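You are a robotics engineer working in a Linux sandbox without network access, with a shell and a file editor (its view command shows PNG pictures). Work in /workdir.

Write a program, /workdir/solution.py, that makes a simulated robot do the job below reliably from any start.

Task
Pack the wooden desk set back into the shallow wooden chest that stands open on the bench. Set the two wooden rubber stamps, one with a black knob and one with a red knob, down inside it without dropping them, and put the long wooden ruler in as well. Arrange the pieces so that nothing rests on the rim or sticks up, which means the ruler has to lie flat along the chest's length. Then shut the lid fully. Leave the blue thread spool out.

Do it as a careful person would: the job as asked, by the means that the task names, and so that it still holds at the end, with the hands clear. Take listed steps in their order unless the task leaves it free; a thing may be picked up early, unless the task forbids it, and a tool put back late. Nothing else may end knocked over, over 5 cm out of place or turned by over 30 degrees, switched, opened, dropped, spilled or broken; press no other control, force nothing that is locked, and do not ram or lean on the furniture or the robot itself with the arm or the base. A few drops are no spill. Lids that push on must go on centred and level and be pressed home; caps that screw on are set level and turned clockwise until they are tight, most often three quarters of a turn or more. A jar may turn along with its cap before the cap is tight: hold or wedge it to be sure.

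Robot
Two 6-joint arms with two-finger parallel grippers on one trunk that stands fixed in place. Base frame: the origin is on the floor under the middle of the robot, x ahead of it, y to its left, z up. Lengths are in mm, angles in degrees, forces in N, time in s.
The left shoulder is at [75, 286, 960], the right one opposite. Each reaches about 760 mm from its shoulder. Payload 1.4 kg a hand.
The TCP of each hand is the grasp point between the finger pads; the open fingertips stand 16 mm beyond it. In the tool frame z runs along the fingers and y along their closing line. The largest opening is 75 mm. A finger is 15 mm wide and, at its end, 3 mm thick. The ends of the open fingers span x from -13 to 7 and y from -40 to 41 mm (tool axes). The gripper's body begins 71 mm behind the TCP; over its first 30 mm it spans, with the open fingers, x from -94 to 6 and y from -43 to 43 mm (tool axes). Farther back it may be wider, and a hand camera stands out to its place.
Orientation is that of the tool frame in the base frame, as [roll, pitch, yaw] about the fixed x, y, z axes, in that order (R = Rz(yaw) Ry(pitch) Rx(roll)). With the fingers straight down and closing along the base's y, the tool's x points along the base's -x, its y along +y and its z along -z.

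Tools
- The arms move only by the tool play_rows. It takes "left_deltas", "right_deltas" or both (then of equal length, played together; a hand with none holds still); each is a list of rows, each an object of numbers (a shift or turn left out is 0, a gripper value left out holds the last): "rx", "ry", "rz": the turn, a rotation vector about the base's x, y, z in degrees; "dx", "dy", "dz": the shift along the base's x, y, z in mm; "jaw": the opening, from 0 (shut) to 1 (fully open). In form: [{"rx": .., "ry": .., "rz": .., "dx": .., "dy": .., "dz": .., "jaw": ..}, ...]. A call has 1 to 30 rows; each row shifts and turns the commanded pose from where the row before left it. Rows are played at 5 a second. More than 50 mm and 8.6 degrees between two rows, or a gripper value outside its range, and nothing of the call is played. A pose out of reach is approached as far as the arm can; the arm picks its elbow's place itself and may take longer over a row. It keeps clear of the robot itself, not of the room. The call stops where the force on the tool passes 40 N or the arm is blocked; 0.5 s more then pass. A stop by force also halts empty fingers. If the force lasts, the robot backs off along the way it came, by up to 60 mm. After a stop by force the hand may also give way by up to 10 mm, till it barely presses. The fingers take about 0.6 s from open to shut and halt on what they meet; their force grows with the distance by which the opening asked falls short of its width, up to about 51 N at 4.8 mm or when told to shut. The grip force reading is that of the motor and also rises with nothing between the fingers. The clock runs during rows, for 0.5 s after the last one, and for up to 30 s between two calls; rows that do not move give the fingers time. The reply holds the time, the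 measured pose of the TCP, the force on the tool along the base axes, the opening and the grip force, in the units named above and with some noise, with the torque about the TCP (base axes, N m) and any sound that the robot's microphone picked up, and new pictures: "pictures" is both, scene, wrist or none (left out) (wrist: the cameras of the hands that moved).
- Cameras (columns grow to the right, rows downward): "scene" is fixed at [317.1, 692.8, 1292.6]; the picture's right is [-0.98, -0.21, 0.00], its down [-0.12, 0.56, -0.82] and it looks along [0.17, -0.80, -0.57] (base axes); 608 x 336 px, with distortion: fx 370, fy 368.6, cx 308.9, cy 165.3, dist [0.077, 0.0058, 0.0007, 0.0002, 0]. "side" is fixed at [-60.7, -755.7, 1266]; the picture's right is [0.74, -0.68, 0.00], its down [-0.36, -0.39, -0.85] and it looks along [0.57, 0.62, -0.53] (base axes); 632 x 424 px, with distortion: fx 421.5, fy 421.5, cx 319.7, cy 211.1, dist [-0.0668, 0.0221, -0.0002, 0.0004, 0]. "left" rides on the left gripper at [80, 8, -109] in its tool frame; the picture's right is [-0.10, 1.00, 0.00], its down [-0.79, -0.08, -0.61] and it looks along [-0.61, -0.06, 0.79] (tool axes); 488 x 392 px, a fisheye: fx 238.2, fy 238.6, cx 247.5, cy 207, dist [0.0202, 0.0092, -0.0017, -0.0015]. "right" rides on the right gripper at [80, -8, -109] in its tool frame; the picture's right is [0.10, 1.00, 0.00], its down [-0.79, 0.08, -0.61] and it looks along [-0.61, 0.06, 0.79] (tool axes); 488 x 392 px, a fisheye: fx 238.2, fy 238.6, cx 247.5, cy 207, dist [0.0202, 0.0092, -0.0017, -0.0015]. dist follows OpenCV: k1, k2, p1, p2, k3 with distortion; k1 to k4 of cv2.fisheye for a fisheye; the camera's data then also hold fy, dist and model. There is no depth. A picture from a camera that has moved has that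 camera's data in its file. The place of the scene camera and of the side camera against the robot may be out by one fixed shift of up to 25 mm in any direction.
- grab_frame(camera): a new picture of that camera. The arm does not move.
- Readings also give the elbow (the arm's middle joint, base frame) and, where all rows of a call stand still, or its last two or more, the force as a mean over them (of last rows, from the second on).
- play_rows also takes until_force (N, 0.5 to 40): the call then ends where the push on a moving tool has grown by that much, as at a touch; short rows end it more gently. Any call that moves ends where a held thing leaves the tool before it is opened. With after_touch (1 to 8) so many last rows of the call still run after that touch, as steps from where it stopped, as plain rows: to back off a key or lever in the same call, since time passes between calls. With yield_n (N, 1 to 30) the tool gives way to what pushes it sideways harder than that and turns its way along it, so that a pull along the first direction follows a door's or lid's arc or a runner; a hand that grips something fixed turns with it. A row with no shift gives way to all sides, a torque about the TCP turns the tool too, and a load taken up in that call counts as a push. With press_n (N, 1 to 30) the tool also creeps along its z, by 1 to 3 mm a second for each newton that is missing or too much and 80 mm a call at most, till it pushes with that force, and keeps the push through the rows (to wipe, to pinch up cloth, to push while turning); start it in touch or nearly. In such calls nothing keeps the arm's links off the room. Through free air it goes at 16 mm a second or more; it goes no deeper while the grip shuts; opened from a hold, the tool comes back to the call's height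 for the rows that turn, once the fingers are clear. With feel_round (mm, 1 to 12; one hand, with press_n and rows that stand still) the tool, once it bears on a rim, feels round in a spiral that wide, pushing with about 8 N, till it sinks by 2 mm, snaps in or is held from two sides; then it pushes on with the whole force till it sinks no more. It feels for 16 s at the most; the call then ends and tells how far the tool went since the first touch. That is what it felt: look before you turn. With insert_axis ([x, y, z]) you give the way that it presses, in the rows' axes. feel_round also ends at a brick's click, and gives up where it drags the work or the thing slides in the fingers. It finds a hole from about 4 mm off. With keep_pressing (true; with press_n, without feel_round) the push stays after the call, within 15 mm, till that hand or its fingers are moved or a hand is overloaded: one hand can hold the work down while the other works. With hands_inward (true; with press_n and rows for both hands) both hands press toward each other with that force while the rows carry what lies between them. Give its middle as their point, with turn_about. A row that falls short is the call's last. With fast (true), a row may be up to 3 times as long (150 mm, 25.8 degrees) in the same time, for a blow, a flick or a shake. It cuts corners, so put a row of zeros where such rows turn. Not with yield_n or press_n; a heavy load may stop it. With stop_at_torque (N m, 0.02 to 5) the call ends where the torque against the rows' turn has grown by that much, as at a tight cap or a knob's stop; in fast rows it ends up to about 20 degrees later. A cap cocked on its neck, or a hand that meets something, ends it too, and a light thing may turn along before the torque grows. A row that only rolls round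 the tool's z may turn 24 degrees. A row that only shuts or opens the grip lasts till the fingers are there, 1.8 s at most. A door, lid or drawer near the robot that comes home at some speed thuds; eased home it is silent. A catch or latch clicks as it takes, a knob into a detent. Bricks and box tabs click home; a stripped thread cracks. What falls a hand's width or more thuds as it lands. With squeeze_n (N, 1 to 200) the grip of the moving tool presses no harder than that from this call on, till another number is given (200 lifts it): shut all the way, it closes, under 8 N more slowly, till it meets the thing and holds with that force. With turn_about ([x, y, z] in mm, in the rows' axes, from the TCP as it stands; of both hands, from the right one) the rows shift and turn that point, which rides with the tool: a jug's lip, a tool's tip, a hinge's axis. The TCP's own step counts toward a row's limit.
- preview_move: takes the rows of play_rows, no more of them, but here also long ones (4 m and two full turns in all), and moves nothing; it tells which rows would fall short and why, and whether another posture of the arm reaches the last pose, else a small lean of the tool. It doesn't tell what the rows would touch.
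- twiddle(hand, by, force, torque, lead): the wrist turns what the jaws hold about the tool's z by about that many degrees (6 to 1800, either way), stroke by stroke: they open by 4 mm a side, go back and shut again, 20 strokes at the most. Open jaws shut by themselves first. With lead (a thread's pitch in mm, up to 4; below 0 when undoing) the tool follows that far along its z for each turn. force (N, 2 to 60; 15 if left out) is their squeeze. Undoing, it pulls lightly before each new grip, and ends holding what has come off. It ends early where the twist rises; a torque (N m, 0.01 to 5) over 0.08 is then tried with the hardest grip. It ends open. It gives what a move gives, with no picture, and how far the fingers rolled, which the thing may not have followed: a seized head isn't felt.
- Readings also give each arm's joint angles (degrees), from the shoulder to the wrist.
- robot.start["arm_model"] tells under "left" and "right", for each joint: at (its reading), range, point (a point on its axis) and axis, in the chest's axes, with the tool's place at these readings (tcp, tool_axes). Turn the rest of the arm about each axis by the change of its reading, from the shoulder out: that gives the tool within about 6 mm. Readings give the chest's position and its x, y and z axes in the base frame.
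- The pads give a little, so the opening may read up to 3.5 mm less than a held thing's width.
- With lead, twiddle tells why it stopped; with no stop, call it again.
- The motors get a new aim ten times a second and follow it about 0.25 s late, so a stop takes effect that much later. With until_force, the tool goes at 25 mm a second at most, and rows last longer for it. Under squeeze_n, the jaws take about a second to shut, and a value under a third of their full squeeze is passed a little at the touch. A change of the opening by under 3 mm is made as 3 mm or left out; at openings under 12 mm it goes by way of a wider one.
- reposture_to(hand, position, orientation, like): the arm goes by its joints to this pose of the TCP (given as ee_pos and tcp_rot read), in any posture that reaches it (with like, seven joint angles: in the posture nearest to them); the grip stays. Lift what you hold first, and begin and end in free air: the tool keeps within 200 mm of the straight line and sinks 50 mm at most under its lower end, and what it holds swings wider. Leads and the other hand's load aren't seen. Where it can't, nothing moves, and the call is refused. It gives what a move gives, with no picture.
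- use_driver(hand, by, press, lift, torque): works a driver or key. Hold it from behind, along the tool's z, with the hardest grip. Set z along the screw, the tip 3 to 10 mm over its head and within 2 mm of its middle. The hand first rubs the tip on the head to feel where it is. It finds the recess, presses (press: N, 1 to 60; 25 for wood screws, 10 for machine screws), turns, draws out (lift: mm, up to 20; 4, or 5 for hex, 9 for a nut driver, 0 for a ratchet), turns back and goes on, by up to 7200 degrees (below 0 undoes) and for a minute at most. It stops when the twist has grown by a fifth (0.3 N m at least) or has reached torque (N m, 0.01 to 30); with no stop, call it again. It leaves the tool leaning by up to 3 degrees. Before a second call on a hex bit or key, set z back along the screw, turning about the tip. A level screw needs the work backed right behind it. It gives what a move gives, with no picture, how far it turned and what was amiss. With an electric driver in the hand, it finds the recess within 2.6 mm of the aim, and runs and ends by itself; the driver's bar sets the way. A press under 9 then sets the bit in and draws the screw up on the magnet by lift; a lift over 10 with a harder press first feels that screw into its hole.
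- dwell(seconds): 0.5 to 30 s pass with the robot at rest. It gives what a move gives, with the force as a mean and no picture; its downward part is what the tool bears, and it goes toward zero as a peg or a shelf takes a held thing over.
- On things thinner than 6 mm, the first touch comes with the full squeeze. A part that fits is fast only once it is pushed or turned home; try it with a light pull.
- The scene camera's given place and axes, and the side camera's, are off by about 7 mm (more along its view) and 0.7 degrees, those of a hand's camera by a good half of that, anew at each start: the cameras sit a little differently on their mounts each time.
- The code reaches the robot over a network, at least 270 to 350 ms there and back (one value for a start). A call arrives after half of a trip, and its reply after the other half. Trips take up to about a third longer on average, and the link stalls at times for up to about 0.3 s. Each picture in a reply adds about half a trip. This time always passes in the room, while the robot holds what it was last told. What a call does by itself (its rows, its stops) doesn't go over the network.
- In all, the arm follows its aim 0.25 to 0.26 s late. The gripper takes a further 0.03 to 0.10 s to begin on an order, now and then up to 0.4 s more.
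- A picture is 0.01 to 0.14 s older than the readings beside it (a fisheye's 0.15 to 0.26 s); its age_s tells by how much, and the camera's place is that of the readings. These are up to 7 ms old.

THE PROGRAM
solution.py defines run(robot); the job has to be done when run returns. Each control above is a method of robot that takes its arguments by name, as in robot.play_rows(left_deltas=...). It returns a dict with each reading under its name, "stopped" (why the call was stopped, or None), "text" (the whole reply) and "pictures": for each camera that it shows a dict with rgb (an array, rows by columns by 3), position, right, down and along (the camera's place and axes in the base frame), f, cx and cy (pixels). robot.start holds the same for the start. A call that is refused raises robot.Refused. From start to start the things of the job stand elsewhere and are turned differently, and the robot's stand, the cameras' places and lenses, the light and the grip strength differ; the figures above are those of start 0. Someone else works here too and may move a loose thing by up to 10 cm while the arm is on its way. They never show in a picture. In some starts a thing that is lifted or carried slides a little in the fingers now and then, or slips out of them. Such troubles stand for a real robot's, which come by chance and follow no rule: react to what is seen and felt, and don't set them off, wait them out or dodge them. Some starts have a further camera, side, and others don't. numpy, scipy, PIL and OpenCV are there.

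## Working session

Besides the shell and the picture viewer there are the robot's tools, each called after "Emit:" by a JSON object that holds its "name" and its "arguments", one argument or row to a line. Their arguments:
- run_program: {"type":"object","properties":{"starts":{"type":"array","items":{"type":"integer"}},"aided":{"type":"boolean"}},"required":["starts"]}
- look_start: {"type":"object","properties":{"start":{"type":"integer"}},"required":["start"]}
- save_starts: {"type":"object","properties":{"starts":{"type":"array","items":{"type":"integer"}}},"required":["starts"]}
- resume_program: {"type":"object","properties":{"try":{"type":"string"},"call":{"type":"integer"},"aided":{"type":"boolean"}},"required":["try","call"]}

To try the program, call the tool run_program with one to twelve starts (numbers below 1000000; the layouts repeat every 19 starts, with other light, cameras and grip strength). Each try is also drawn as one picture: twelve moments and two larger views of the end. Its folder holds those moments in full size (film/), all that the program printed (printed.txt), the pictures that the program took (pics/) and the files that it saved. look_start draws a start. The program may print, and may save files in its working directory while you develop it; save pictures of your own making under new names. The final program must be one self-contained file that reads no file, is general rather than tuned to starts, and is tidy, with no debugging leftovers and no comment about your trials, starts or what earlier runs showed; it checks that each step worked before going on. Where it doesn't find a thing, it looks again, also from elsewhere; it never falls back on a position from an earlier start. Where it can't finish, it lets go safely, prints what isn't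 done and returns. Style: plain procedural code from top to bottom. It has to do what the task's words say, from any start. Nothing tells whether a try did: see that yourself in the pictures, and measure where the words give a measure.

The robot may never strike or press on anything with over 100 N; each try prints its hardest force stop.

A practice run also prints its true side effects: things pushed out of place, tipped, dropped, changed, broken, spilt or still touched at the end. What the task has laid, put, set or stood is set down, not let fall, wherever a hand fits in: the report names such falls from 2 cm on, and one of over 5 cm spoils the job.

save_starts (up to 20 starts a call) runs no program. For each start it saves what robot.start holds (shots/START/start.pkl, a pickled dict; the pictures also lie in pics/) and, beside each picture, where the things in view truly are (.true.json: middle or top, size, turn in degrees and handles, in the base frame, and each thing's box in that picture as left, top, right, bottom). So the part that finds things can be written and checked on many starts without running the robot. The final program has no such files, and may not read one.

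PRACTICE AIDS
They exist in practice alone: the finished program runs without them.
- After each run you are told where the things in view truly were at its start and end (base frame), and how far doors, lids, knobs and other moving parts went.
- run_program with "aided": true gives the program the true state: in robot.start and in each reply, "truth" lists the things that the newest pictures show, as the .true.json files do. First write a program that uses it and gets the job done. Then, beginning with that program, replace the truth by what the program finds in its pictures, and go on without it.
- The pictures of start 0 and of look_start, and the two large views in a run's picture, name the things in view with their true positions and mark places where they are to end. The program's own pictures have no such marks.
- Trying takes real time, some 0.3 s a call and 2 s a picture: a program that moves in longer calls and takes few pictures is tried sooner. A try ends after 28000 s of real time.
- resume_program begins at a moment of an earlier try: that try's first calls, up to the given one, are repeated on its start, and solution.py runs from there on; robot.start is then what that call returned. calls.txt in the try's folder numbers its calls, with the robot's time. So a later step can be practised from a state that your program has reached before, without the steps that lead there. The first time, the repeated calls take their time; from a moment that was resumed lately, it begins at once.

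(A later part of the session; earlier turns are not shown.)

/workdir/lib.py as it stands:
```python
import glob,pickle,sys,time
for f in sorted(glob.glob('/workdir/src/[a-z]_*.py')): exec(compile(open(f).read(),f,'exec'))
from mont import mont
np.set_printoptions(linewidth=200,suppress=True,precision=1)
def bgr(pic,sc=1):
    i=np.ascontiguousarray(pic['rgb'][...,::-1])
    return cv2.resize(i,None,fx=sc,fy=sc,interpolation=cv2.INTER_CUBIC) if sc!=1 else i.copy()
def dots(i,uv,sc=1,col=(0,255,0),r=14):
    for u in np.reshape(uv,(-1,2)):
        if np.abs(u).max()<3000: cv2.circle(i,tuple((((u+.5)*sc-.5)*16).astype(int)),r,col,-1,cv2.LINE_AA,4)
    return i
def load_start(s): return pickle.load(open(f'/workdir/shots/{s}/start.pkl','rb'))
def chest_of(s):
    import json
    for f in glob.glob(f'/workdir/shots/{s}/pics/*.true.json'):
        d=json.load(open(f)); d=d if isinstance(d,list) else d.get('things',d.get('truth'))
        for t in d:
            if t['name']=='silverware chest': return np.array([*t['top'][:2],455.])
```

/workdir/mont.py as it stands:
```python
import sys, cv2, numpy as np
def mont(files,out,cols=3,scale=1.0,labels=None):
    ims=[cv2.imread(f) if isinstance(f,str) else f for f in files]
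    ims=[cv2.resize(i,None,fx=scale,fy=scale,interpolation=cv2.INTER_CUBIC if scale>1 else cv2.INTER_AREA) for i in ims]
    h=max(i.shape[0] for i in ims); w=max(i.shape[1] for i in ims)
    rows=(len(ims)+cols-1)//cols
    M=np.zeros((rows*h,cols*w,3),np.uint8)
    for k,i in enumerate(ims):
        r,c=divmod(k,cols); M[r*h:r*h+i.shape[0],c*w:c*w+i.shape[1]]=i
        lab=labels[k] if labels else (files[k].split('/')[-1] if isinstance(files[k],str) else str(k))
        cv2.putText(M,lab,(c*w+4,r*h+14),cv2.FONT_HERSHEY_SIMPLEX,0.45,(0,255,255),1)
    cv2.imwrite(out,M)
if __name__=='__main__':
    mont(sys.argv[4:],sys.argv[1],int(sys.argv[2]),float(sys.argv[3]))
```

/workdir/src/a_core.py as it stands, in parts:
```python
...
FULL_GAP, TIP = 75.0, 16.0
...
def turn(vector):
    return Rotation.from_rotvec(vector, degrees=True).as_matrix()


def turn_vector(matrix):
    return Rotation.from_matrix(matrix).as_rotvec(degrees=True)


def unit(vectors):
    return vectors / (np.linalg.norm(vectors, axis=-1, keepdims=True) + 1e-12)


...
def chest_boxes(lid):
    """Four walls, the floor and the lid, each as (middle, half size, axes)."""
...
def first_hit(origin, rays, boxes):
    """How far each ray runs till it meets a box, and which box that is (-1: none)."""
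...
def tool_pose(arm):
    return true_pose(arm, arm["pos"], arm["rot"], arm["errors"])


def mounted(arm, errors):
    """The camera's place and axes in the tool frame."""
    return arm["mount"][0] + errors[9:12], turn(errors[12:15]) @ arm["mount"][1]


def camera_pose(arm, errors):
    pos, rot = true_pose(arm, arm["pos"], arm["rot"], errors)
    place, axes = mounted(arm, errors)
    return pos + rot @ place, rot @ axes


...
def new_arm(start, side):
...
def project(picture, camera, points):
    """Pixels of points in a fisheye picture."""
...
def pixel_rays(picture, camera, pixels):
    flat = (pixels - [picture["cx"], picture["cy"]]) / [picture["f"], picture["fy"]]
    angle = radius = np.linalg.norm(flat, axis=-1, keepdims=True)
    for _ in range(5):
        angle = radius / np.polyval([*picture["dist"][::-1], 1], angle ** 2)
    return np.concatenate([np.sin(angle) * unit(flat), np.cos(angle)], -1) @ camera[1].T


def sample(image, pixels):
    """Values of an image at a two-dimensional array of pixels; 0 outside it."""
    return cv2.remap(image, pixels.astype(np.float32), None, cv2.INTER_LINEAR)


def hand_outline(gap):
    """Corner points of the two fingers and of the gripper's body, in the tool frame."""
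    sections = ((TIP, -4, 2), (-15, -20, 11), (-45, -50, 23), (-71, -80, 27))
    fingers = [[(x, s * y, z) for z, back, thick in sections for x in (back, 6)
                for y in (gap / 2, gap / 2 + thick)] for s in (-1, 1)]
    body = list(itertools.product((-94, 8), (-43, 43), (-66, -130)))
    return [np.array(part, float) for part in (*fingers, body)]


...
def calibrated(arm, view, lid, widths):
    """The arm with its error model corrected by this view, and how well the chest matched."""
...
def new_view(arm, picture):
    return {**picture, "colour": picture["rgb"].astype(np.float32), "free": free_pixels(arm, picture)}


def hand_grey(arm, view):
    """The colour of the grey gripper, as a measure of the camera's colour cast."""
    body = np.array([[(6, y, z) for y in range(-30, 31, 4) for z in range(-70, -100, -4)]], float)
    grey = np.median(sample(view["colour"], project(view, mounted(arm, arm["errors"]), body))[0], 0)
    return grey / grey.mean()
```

View /workdir/v/a.png

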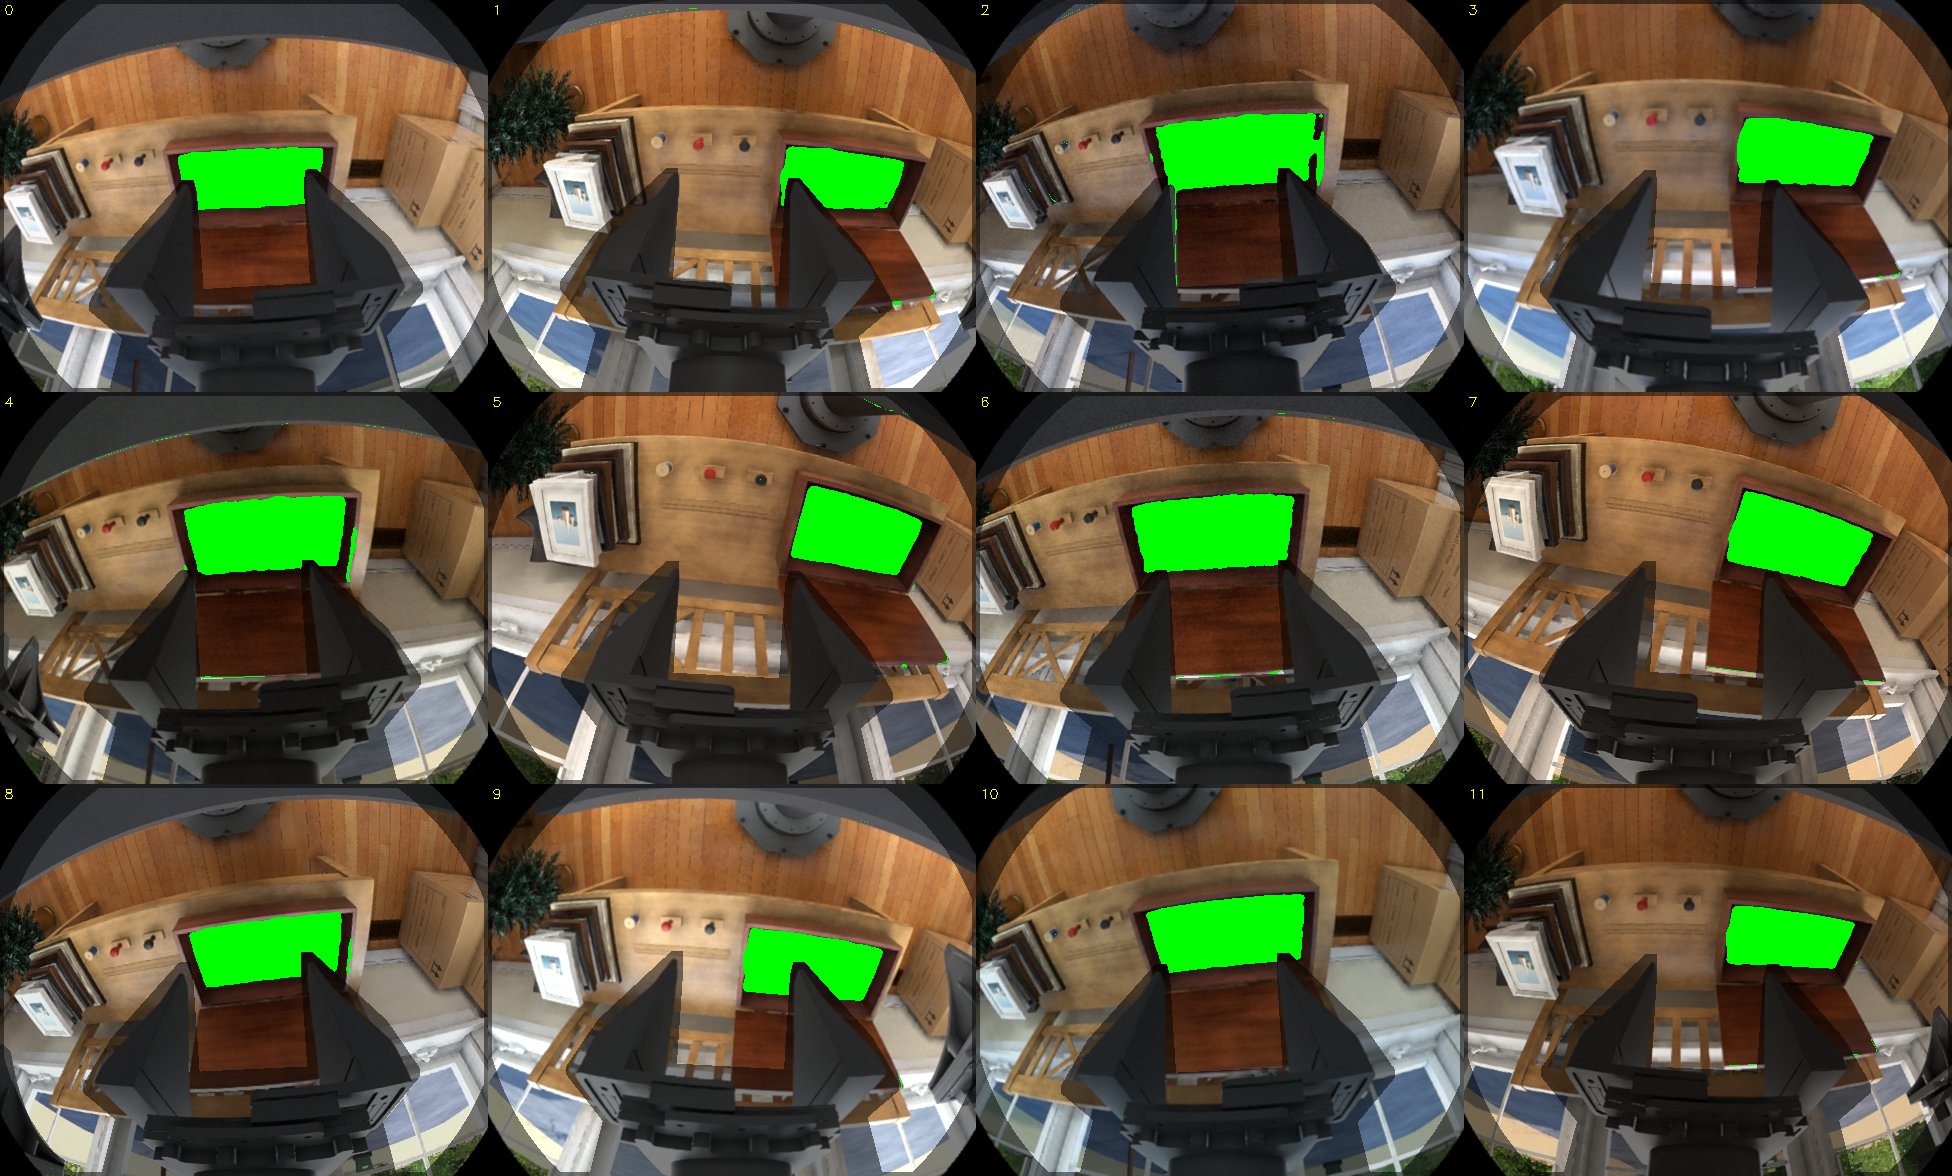

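```bash
cd /workdir; cat > src/b_find.py <<'E'


def colour_logs(arm, view, blur):
    """Logarithms of red, green and blue, freed of the camera's colour cast."""
    colour = cv2.GaussianBlur(view["colour"], (0, 0), blur) / hand_grey(arm, view)
    return np.log(colour + 4).astype(np.float32).transpose(2, 0, 1)


def on_level(camera, rays, height):
    return camera[0] + rays * ((height - camera[0][2]) / np.minimum(rays[..., 2:], -0.05))


def find_chest(arm, view):
    """Starts the arm's model from the chest's purple lining; True if the edges then match."""
    red, green, blue = colour_logs(arm, view, 2)
    purple = ((red - green > 0.12) & (blue - green > -0.03) & (view["free"] > 0)).astype(np.uint8)
    count, labels, stats, _ = cv2.connectedComponentsWithStats(
        cv2.morphologyEx(purple, cv2.MORPH_OPEN, np.ones((5, 5))))
    if count < 2 or stats[1:, 4].max() < 1500:
        return False
    rows, columns = 3 * np.array(np.nonzero(view["free"][::3, ::3]))
    seen = labels[rows, columns] == 1 + stats[1:, 4].argmax()
    pixels = np.c_[columns, rows]

    guess = {**arm, "errors": np.r_[np.zeros(9), arm["errors"][9:]], "doubt": arm["doubt"].copy()}
    guess["doubt"][:9], guess["doubt"][:, :9] = 0, 0
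    guess["doubt"][:9, :9] = np.diag(ERROR_SPREAD[:9] ** 2)
    camera = camera_pose(guess, guess["errors"])
    guess["errors"][6:9] = -camera[0] - 600 * pixel_rays(view, camera, pixels[seen].mean(0))
    for _ in range(8):
        camera = camera_pose(guess, guess["errors"])
        rays = pixel_rays(view, camera, pixels)
        expected = first_hit(camera[0], rays, chest_boxes(LID_OPEN))[1] == 4
        if expected.sum() < 20:
            return False
        got, want = (on_level(camera, rays[part], FLOOR) for part in (seen, expected))
        spreads = [np.cov(patch[:, :2].T) for patch in (got, want)]
        angles = [np.degrees(np.arctan2(2 * s[0, 1], s[1, 1] - s[0, 0])) / 2 for s in spreads]
        scale = (np.linalg.det(spreads[1]) / np.linalg.det(spreads[0])) ** 0.25
        place = want.mean(0) + turn((angles[0] - angles[1]) * Z) @ (camera[0] - got.mean(0)) * scale
        guess["errors"][0] += angles[0] - angles[1]
        guess["errors"][6:9] += place - camera_pose(guess, guess["errors"])[0]

    tries = [calibrated(guess, view, LID_OPEN, widths)
             for widths in ((8, 5, 3, 2, 1.5, 1), (5, 3, 3, 2, 1.5, 1), (3, 3, 2, 2, 1.5, 1))]
    rough = max(tries, key=lambda result: result[2])[0]
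    better, view["camera"], quality = calibrated({**rough, "doubt": guess["doubt"]}, view, LID_OPEN, (2, 1.5, 1))
    arm["quality"] = quality
    if quality > 0.55:
        arm.update(better, quality=quality)
    return quality > 0.55
E
cat > t5.py <<'E'
from lib import *
for s in range(19):
  st=load_start(s); o=''
  for side in('right','left'):
    t=time.time(); arm=new_arm(st,side); v=new_view(arm,st['pictures'][side]); ok=find_chest(arm,v)
    p,R=tool_pose(arm)
    o+=f"{ok} {arm['quality']:.2f} {p+chest_of(s)-arm['pos']} {turn_vector(R@arm['rot'].T)} {arm['mount'][0]} {time.time()-t:.1f}s | "
  print(s,o)
E
python3 t5.py
```

```text
0 True 0.71 [-4.  -8.3 -2.3] [-1.4 -0.4  0.7] [  81.1   -6.4 -110.2] 0.4s | True 0.79 [-3.5 15.3  3.6] [0.7 0.9 2.9] [  80.6    6.7 -108.9] 0.4s | 
1 True 0.64 [ -1.7 -12.3  12.6] [-3.   3.2 -3.9] [  80.6   -6.2 -110.1] 0.4s | True 0.66 [-3.9 22.2  1.8] [ 1.1  1.3 -1.8] [  80.4    6.4 -109. ] 0.4s | 
2 True 0.70 [-6.7  0.5  7.1] [-0.5 -2.9  0.4] [  80.1   -8.9 -109.7] 0.4s | True 0.77 [-5.8 -4.4 10. ] [-2.1 -0.4 -0.7] [  79.4    8.7 -109.1] 0.4s | 
3 True 0.61 [-1.4 -0.9 -3. ] [ 0.8 -3.4 -3.5] [  81.4   -7.9 -110.1] 0.4s | True 0.76 [-2.3  2.   8.4] [-0.2  2.9 -1.8] [  79.4    7.1 -108.9] 0.4s | 
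4 True 0.70 [ 0.8  2.9 15.5] [ 0.9 -3.4 -1.3] [  80.5   -8.9 -110.1] 0.4s | True 0.71 [-7.5 -3.2  3. ] [-1.4 -0.6  0.4] [  79.2    8.7 -108.7] 0.4s | 
5 True 0.61 [ 0.4 -3.6 13.3] [-0.8 -0.7  1.3] [  80.5   -6.7 -110.1] 0.4s | True 0.63 [-1.   3.3  4. ] [ 0.2 -2.3 -0.7] [  80.3    6.7 -109.3] 0.4s | 
6 True 0.65 [-0.6 -2.1  7.8] [-2.5 -0.5  1.2] [  81.1   -9.5 -110.6] 0.4s | True 0.69 [ -6.4 -12.    1.5] [ 3.5 -1.4  3.2] [  78.8    8.4 -109. ] 0.4s | 
7 True 0.66 [1.8 3.7 5.2] [-2.3 -1.4  5.9] [  80.8   -7.  -110.6] 0.4s | True 0.73 [-4.6 -3.3 -6.1] [-2.2 -3.  -0.5] [  80.    7. -109.] 0.4s | 
8 True 0.78 [-5.8 -4.5  0.6] [0.3 2.2 2.5] [  80.2   -9.7 -110.5] 0.4s | True 0.80 [-3.5 -1.8 -5.7] [-0.2 -2.4 -2.8] [  79.2    9.  -108.6] 0.4s | 
9 True 0.74 [ -1.1 -14.2  -4.3] [-2.8  3.1 -0.6] [  79.6   -9.5 -110.1] 0.4s | True 0.78 [-1.8 -2.4  0.4] [ 0.8 -4.6  0.6] [  79.8    9.3 -109. ] 0.4s | 
10 True 0.62 [-5.1 -3.2  0.2] [ 0.4 -0.1  0.5] [  78.8   -8.6 -110.3] 0.4s | True 0.64 [-9.6 -3.1  3.1] [ 0.6 -2.  -1.3] [  80.5    9.1 -108.9] 0.4s | 
11 True 0.71 [-16.3  11.9  12.6] [ 3.9 -5.7 -1.2] [  81.2   -8.2 -110.1] 0.4s | True 0.70 [-8.8  1.7  2. ] [ 1.3 -0.1 -2.7] [  79.2    7.4 -108.7] 0.4s | 
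12 True 0.71 [-0.2  2.3 15.5] [ 0.2 -0.8 -0.9] [  79.4   -7.1 -110. ] 0.4s | True 0.75 [-1.4 15.6  6.6] [ 1.4 -0.3 -0.2] [  81.     8.  -109.2] 0.4s | 
13 True 0.71 [1.3 0.2 0.6] [ 1.4 -2.4  0.9] [  81.4   -9.  -110.5] 0.4s | True 0.81 [-3.  12.2  2.7] [-0.1 -0.4  0.4] [  79.     8.3 -108.9] 0.4s | 
14 True 0.77 [  2.9 -11.2  -6.3] [-2.5  1.4  0.1] [  80.    -6.5 -109.9] 0.4s | True 0.77 [ -4.6 -14.5  -0.2] [-2.1 -5.5 -4.2] [  80.8    7.1 -109. ] 0.4s | 
15 True 0.59 [ 3.7 -5.5 16. ] [-3.4  2.7  0. ] [  81.6   -8.4 -110. ] 0.4s | True 0.63 [-7.8 12.2  4.9] [-2.5 -2.   0.8] [  79.2    7.5 -108.9] 0.4s | 
16 False 0.54 [440.  85. 455.] [0. 0. 0.] [  80.8   -9.2 -110.2] 0.4s | True 0.68 [-5.9 11.2  8.9] [-2.6 -1.   5.1] [  79.     8.2 -108.8] 0.4s | 
17 True 0.68 [ 0.6 -2.5  0.3] [-1.   1.2 -5.1] [  79.1   -8.4 -110.1] 0.4s | True 0.76 [-7.4 14.6  3.6] [-0.9  0.2 -1.2] [  80.7    9.1 -109.1] 0.4s | 
18 True 0.73 [-2.7 -1.  -5.4] [-2.1  0.7 -2.5] [  79.7   -9.  -110.1] 0.4s | True 0.77 [-1.9 17.4  0.8] [ 0.2 -0.2 -1.1] [  80.     9.1 -108.9] 0.4s | 
```

```bash
cd /workdir; cat >> src/b_find.py <<'E'


def find_fingertips(arm, view):
    """Corrects the camera's mount by where the two fingertips show in the picture."""
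    tips = np.array([[3.0, s * (arm["gap"] / 2 + 1), TIP] for s in (-1, 1)])
    expected = project(view, mounted(arm, arm["errors"]), tips)
    shifts = np.array(list(itertools.product(np.arange(-13, 13.1, 0.5), repeat=2)))
    misses = []
    for s, pixel in zip((-1, 1), expected):
        down = np.arange(2, 18, 2.0)[:, None]
        inner, outer = unit(np.array([0.08 * s - 0.1 * arm["sign"], 1])), unit(np.array([0.55 * s, 1]))
        misses.append(pixel)
    return misses
E
cat > t6.py <<'E'
from lib import *
ims=[]
for side in('right','left'):
  acc=[]
  for s in range(19):
    st=load_start(s); arm=new_arm(st,side); v=new_view(arm,st['pictures'][side])
    tips=np.array([[3.0,k*(arm['gap']/2+1),TIP] for k in(-1,1)]); e=project(v,arm['mount'],tips)
    if s<10:
      for u in e:
        g=np.stack(np.meshgrid(np.arange(-22,22,.25),np.arange(-16,36,.25)),-1)+u
        i=sample(bgr(v),g); i=(255*(i/255.)**.6).astype(np.uint8); cv2.circle(i,(88,64),2,(0,255,0),-1); ims.append(i)
mont(ims,'v/a.png',10)
E
python3 t6.py
```

```text
(no output)
```

View /workdir/v/a.png

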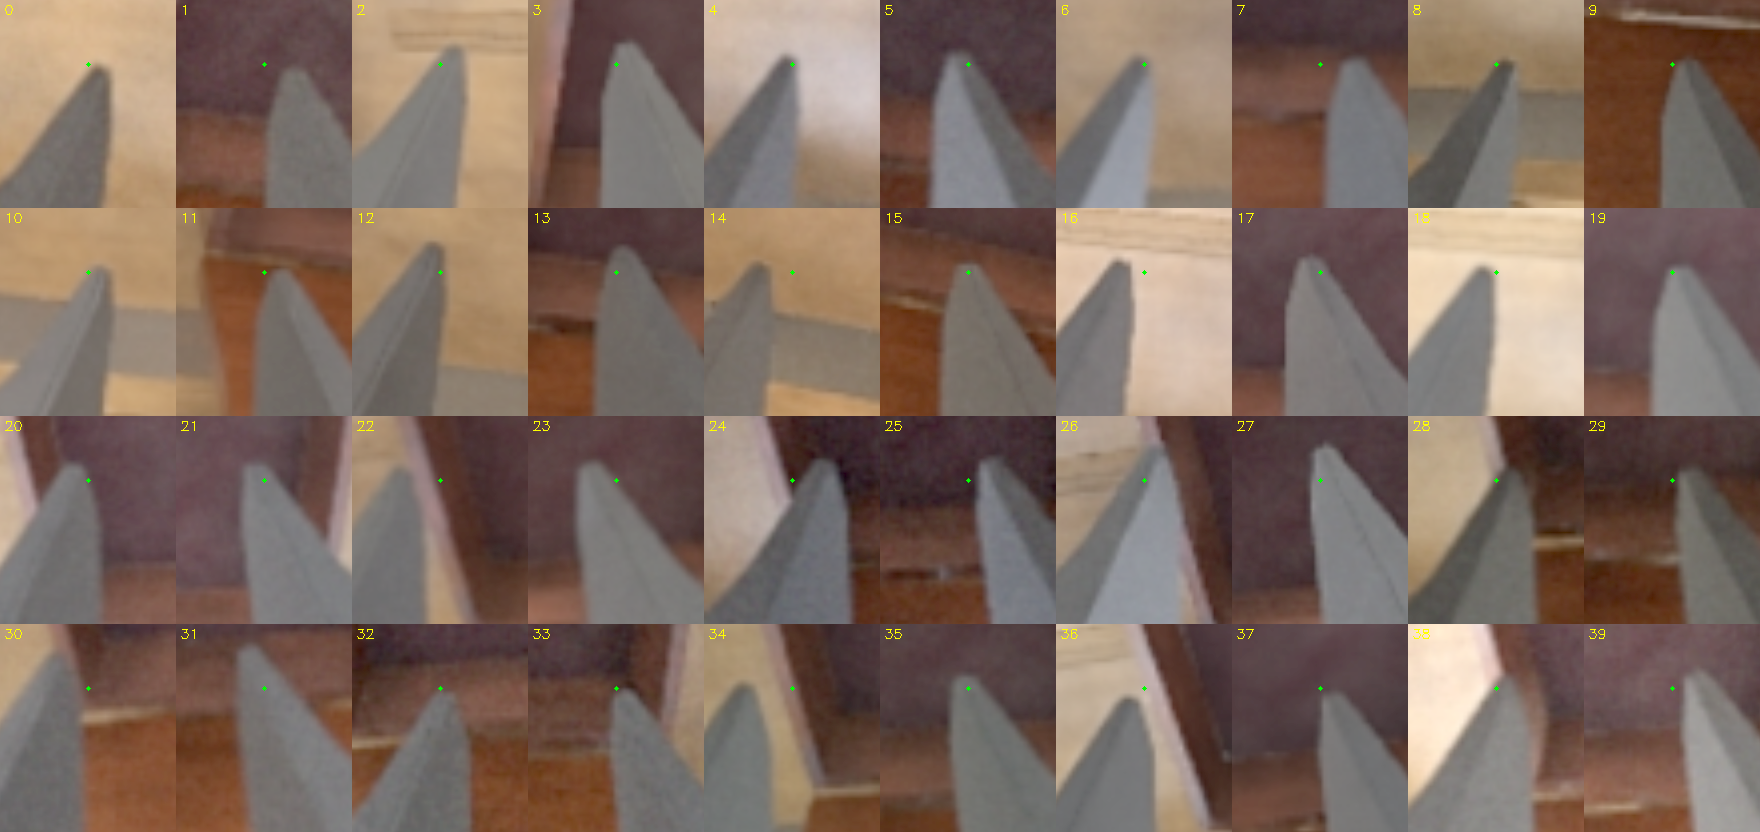

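```bash
cd /workdir; python3 - <<'E'
s=open('src/b_find.py').read()
s=s[:s.index('def find_fingertips')]+'''def find_fingertips(arm, view):
    """Corrects the camera's mount by where the two grey fingertips show; True if both do."""
    red, green, _ = colour_logs(arm, view, 0.7)
    grey = np.clip(0.2 - (red - green), 0, 0.2)
    window = np.dstack(np.meshgrid(np.arange(-96, 96), np.arange(-75, 117))) / 3
    tips, misses = [], []
    for finger in hand_outline(arm["gap"])[:2]:
        corners = project(view, mounted(arm, arm["errors"]), finger[:8])
        pixel = corners[:4].mean(0)
        shape = np.zeros((96, 96), np.float32)
        cv2.fillConvexPoly(shape, cv2.convexHull(np.rint((corners - pixel) * 3 + [48, 27]).astype(np.int32)), 1)
        match = cv2.matchTemplate(sample(grey, pixel + window), shape, cv2.TM_CCOEFF_NORMED)
        _, likeness, _, best = cv2.minMaxLoc(match)
        arm["dbg"] = arm.get("dbg", []) + [likeness]
        if likeness < 0.7:
            return False
        tips.append(finger[:4].mean(0))
        misses += [(best[0] - 48) / 3, (best[1] - 48) / 3]
    now = project(view, mounted(arm, arm["errors"]), np.array(tips))
    slopes = np.array([(project(view, mounted(arm, arm["errors"] + 0.01 * e), np.array(tips)) - now).ravel() / 0.01
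                       for e in np.eye(15)]).T
    gain = arm["doubt"] @ slopes.T @ np.linalg.inv(slopes @ arm["doubt"] @ slopes.T + 0.8 * np.eye(4))
    arm["errors"] = arm["errors"] + gain @ misses
    arm["doubt"] = arm["doubt"] - gain @ slopes @ arm["doubt"]
    arm["dbg"] += misses
    return True
'''
open('src/b_find.py','w').write(s)
s=open('src/a_core.py').read()
s=s.replace('''    sections = ((TIP, -4, 2), (-15, -20, 11), (-45, -50, 23), (-71, -80, 27))
    fingers = [[(x, s * y, z) for z, back, thick in sections for x in (back, 6)
''','''    sections = ((TIP, -2, 4, 2), (0, -13, 7, 5), (-15, -22, 7, 11), (-45, -50, 7, 23), (-71, -80, 7, 27))
    fingers = [[(x, s * y, z) for z, back, front, thick in sections for x in (back, front)
''')
open('src/a_core.py','w').write(s)
E
cat > t6.py <<'E'
from lib import *
ims=[]
for side in('right','left'):
  acc=[]
  for s in range(19):
    st=load_start(s); arm=new_arm(st,side); v=new_view(arm,st['pictures'][side])
    ok=find_fingertips(arm,v); print(side,s,ok,np.round(arm['dbg'],2).tolist(),arm['errors'][9:])
    if ok: acc.append(np.r_[arm['dbg'][2:],arm['errors'][9:]])
    if s<10:
      for f in hand_outline(arm['gap'])[:2]:
        c=project(v,mounted(arm,arm['errors']),f); u=c[:4].mean(0)
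        g=np.stack(np.meshgrid(np.arange(-22,22,.25),np.arange(-16,36,.25)),-1)+u
        i=sample(bgr(v),g); i=(255*(i/255.)**.6).astype(np.uint8)
        for a in (0,4): cv2.polylines(i,[cv2.convexHull(((c[a:a+8]-u)*4+[88,64]).astype(np.int32))],True,(0,255,0),1)
        ims.append(i)
  print(np.mean(acc,0),np.std(acc,0))
mont(ims,'v/a.png',10)
E
python3 t6.py
```

```text
right 0 True [0.8, 0.83, 2.67, 6.0, 6.0, 4.33] [ 0.4 -2.7  4.6 -0.1  0.1  0.3]
right 1 True [0.83, 0.82, 3.67, 0.33, 1.33, -2.0] [ 0.9 -1.5 -2.5 -0.1 -0.   0.3]
right 2 True [0.74, 0.86, -1.0, 4.67, -4.33, 0.0] [ 3.5  1.2 -2.6 -0.4  0.1  0.5]
right 3 True [0.86, 0.84, 0.33, 2.33, 7.0, 2.67] [-2.9 -1.9  6.9  0.1  0.   0.1]
right 4 True [0.79, 0.85, 3.67, 3.67, 2.33, 4.0] [ 2.3 -2.   0.2  0.1  0.1 -0. ]
right 5 True [0.77, 0.8, 2.33, 4.33, 3.67, 5.0] [ 1.2 -1.9  2.8  0.1  0.1 -0. ]
right 6 True [0.82, 0.8, -2.0, -2.67, 0.67, -2.67] [-2.7  0.7  1.5 -0.  -0.1  0. ]
right 7 False [0.69] [0. 0. 0. 0. 0. 0.]
right 8 True [0.82, 0.82, -5.67, 1.67, -4.0, -1.33] [-0.3  3.   1.2 -0.3  0.   0.3]
right 9 True [0.81, 0.82, -3.0, 3.33, 0.0, 1.0] [-0.4  1.   3.2 -0.2  0.   0.3]
right 10 True [0.81, 0.84, -2.67, 3.0, -3.33, 1.67] [ 1.8  1.6  0.  -0.1  0.1  0.1]
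right 11 True [0.81, 0.86, 2.67, 3.33, -2.33, 4.67] [ 4.7 -0.6 -3.1  0.1  0.1 -0.2]
right 12 True [0.81, 0.82, -1.67, 1.33, 0.0, 0.0] [-0.5  0.5  1.6 -0.1  0.   0.2]
right 13 True [0.84, 0.86, -4.33, -4.67, -0.67, -8.0] [-4.7  2.   0.9 -0.3 -0.1  0.4]
right 14 True [0.8, 0.81, -3.67, 1.33, 3.67, -1.0] [-3.9  0.3  6.4 -0.2  0.   0.4]
right 15 True [0.84, 0.84, 1.33, 1.0, 2.33, 0.33] [-0.3 -1.1  1.1 -0.   0.   0.1]
right 16 True [0.83, 0.84, -5.67, -3.67, -1.33, -7.67] [-4.6  2.6  1.7 -0.4 -0.1  0.5]
right 17 True [0.79, 0.78, -6.67, 0.67, 0.0, -1.67] [-3.6  2.4  5.5 -0.3 -0.   0.3]
right 18 True [0.82, 0.83, -10.33, 2.33, -3.67, 1.33] [-2.3  4.5  6.3 -0.2  0.   0.1]
[-1.7  1.6  0.4  0.  -0.6  0.4  2.  -0.1  0.   0.2] [3.9 2.8 3.2 3.6 2.7 2.  3.  0.2 0.1 0.2]
left 0 True [0.8, 0.84, -2.33, -0.33, -3.33, -1.0] [ 0.   1.7 -1.  -0.1 -0.   0. ]
left 1 True [0.83, 0.85, -8.67, 0.33, -7.67, -1.0] [-1.3  4.8  1.  -0.2 -0.   0. ]
left 2 True [0.85, 0.87, 9.67, -1.33, 4.33, -2.0] [ 2.6 -3.9 -5.4  0.  -0.   0.2]
left 3 True [0.84, 0.86, 4.33, -5.67, -0.67, -5.67] [ 0.2 -1.1 -6.3  0.  -0.1  0.1]
left 4 True [0.83, 0.86, 4.67, 2.0, 3.33, 0.67] [ 1.6 -2.2 -0.8 -0.1  0.   0.2]
left 5 True [0.83, 0.8, -7.33, -4.33, -3.67, -6.0] [-5.   2.8  1.7 -0.2 -0.1  0.1]
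left 6 True [0.8, 0.83, 2.0, 6.0, 1.33, 4.0] [ 2.7 -0.7  1.1 -0.2  0.1  0.3]
left 7 True [0.83, 0.85, -10.33, 3.0, -2.33, -0.33] [-4.5  3.4  7.8 -0.3  0.   0.2]
left 8 True [0.82, 0.84, -2.0, 5.67, 2.33, 4.0] [-0.2 -0.1  5.5 -0.1  0.1  0.2]
left 9 True [0.8, 0.84, 3.67, 2.0, 5.0, -1.33] [-0.5 -2.6  1.4 -0.2  0.   0.5]
left 10 True [0.83, 0.84, -2.67, 3.67, -2.67, 4.0] [ 1.6  1.8  1.3 -0.   0.1 -0.1]
left 11 True [0.85, 0.85, -1.33, 1.33, -1.67, 1.67] [ 0.8  1.   0.2 -0.   0.  -0.1]
left 12 True [0.84, 0.85, 3.0, -4.67, 1.33, -5.33] [-1.3 -1.4 -3.1 -0.  -0.1  0.1]
left 13 True [0.85, 0.86, 0.0, -1.0, -2.0, -2.0] [ 0.3  0.6 -2.2 -0.1 -0.   0.1]
left 14 True [0.81, 0.82, 4.33, 3.0, 8.0, 3.33] [-0.2 -3.7  4.2  0.1  0.1  0. ]
left 15 True [0.84, 0.85, -10.0, 2.0, -9.33, 0.33] [-0.6  5.7  1.2 -0.3  0.   0.1]
left 16 True [0.81, 0.87, 0.33, -2.67, -2.33, -4.67] [-0.5  0.6 -3.4 -0.2 -0.1  0.3]
left 17 True [0.79, 0.81, 1.33, 5.0, 2.33, 3.0] [ 1.3 -1.   2.3 -0.1  0.1  0.3]
left 18 True [0.82, 0.83, -2.0, -3.33, 0.67, -4.33] [-3.4  0.   1.2 -0.1 -0.1  0.1]
[-0.7  0.6 -0.4 -0.7 -0.3  0.3  0.4 -0.1 -0.   0.1] [5.3 3.5 4.1 3.3 2.1 2.6 3.4 0.1 0.1 0.1]
```

View /workdir/v/a.png

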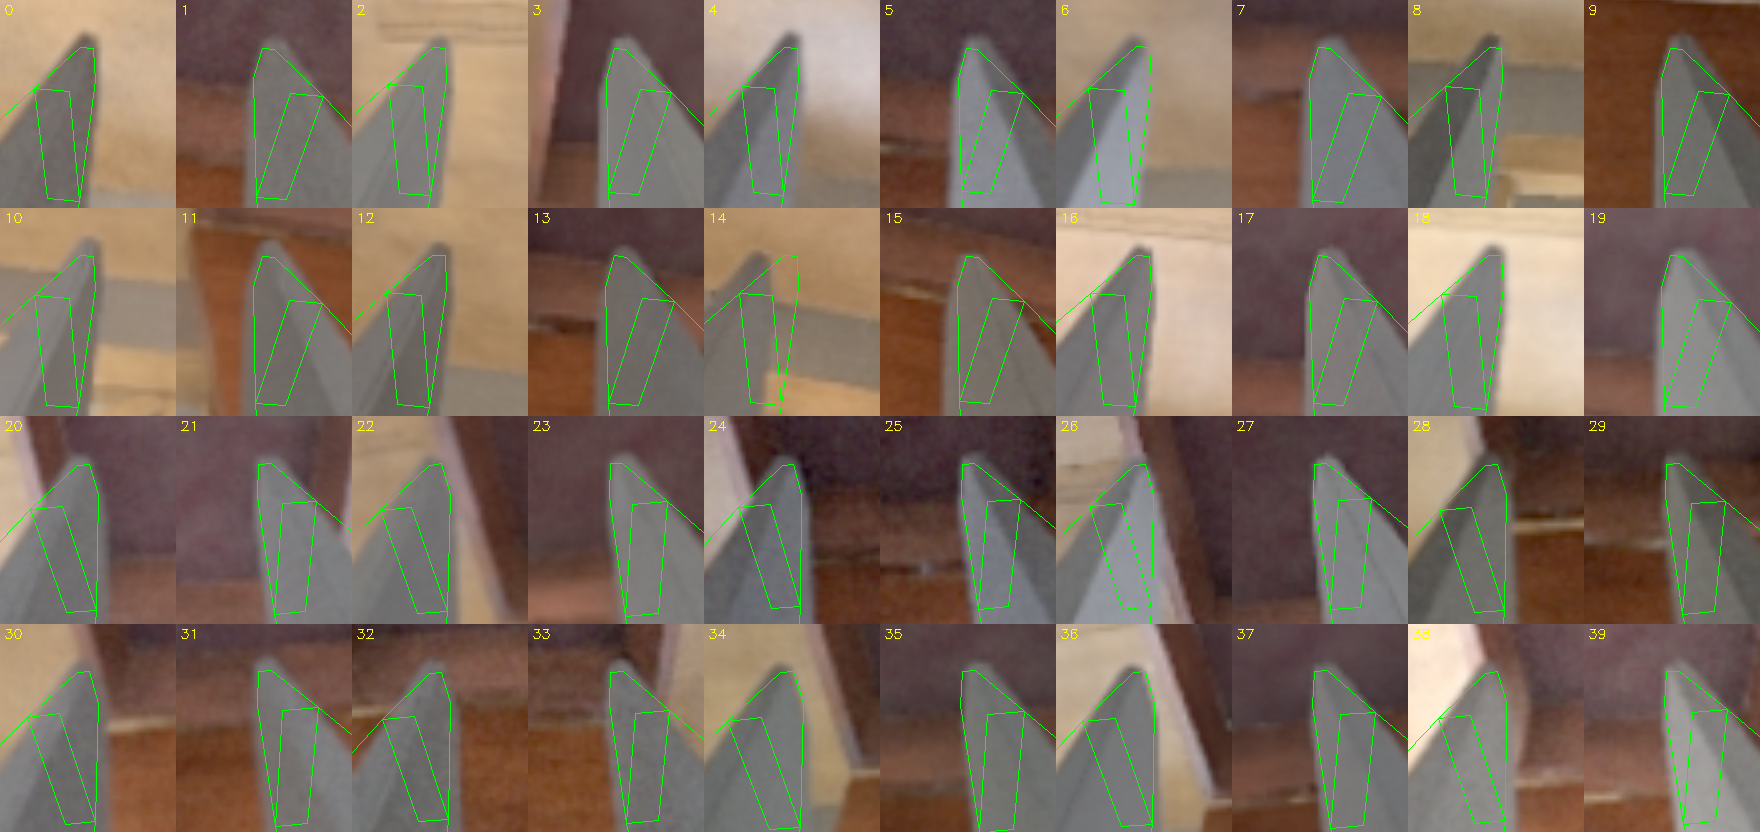

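```bash
cd /workdir; cat > t6.py <<'E'
from lib import *
import lib
from scipy.optimize import minimize
D=[(load_start(s),side) for s in range(19) for side in('right','left')]
D=[(st,side,new_view(new_arm(st,side),st['pictures'][side])) for st,side in D]
orig=lib.hand_outline
def run(p,show=False):
    def ho(gap):
        o=orig(gap); sec=((TIP,p[0],p[1],p[2],p[3]),(0,p[4],p[5],0,p[6]))
        for k,s in enumerate((-1,1)): o[k][:8]=[(x,s*y,z) for z,b,f,i,t in sec for x in(b,f) for y in(gap/2+i,gap/2+t)]
        return o
    lib.hand_outline=ho; A=[];N=[]
    for st,side,v in D:
        arm=new_arm(st,side)
        if find_fingertips(arm,v): A.append(np.r_[arm['dbg'][2:],arm['errors'][9:]])
        N.append(np.mean(arm['dbg'][:2]))
    return np.mean(N),np.mean(A,0),np.std(A,0),len(A)
p=np.array([-2,4,0,2.5,-13,6,4.]); best=run(p)
for it in range(2):
  for k in (3,6,4,5,0,2):
    for d in(1,-1):
        while True:
            q=p.copy(); q[k]+=d*(0.5 if k in(2,3,6) else 1.5); r=run(q)
            if r[0]>best[0]+1e-4: best=r;p=q
            else: break
  print(p,round(best[0],3),*best[1:])
E
time python3 t6.py
```

```text
[ -3.5   4.   -1.5  -4.5 -29.5   0.    5.5] 0.945 [-7.9  1.   6.7 -0.4 -8.6  0.4 13.9 -0.1  0.   0.2] [4.6 3.2 3.6 3.4 2.5 2.5 3.4 0.1 0.1 0.2] 38
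[ -5.    4.   -1.5  -4.  -37.    0.    6. ] 0.951 [-7.6  0.8  6.4 -0.6 -8.5  0.4 13.2 -0.1  0.   0.2] [4.6 3.2 3.7 3.5 2.5 2.4 3.4 0.1 0.1 0.2] 38
real	0m17.275s
user	0m13.113s
sys	0m4.323s
```

```bash
cd /workdir; python3 - <<'E'
s=open('src/b_find.py').read()
s=s.replace('''        corners = project(view, mounted(arm, arm["errors"]), finger[:8])
''','''        corners = project(view, mounted(arm, arm["errors"]), finger)
''').replace('''        cv2.fillConvexPoly(shape, cv2.convexHull(np.rint((corners - pixel) * 3 + [48, 27]).astype(np.int32)), 1)
''','''        for piece in (corners[:8], corners[4:12]):
            cv2.fillConvexPoly(shape, cv2.convexHull(np.rint((piece - pixel) * 3 + [48, 27]).astype(np.int32)), 1)
''')
open('src/b_find.py','w').write(s)
s=open('t6.py').read()
s=s.replace("(0,p[4],p[5],0,p[6]))","(0,p[4],p[5],0,p[6]),(-15,p[7],7,0,p[8]))").replace("o[k][:8]","o[k][:12]").replace("[-2,4,0,2.5,-13,6,4.]","[-2,4,0,2,-13,6,4.,-22,10]").replace("(3,6,4,5,0,2)","(6,4,5,0,7,8)").replace("(2,3,6)","(2,3,6,8)").replace("best=run(p)","best=run(p); print(best)")
open('t6.py','w').write(s)
E
python3 t6.py
```

```text
(np.float64(0.940970999629874), array([-1.3,  0.1, -0. , -1.3, -0.9,  0.4,  0.9, -0.1, -0. ,  0.2]), array([4.8, 3.2, 3.7, 3.4, 2.4, 2.3, 3.4, 0.1, 0.1, 0.2]), 38)
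[ -6.5   4.    0.    2.  -19.    4.5   4.5 -22.    8. ] 0.954 [-2.1 -0.1  0.9 -1.6 -2.1  0.4  2.4 -0.1 -0.   0.2] [4.7 3.3 3.7 3.4 2.5 2.3 3.3 0.1 0.1 0.2] 38
[ -6.5   4.    0.    2.  -19.    4.5   4.5 -22.    8. ] 0.954 [-2.1 -0.1  0.9 -1.6 -2.1  0.4  2.4 -0.1 -0.   0.2] [4.7 3.3 3.7 3.4 2.5 2.3 3.3 0.1 0.1 0.2] 38
```

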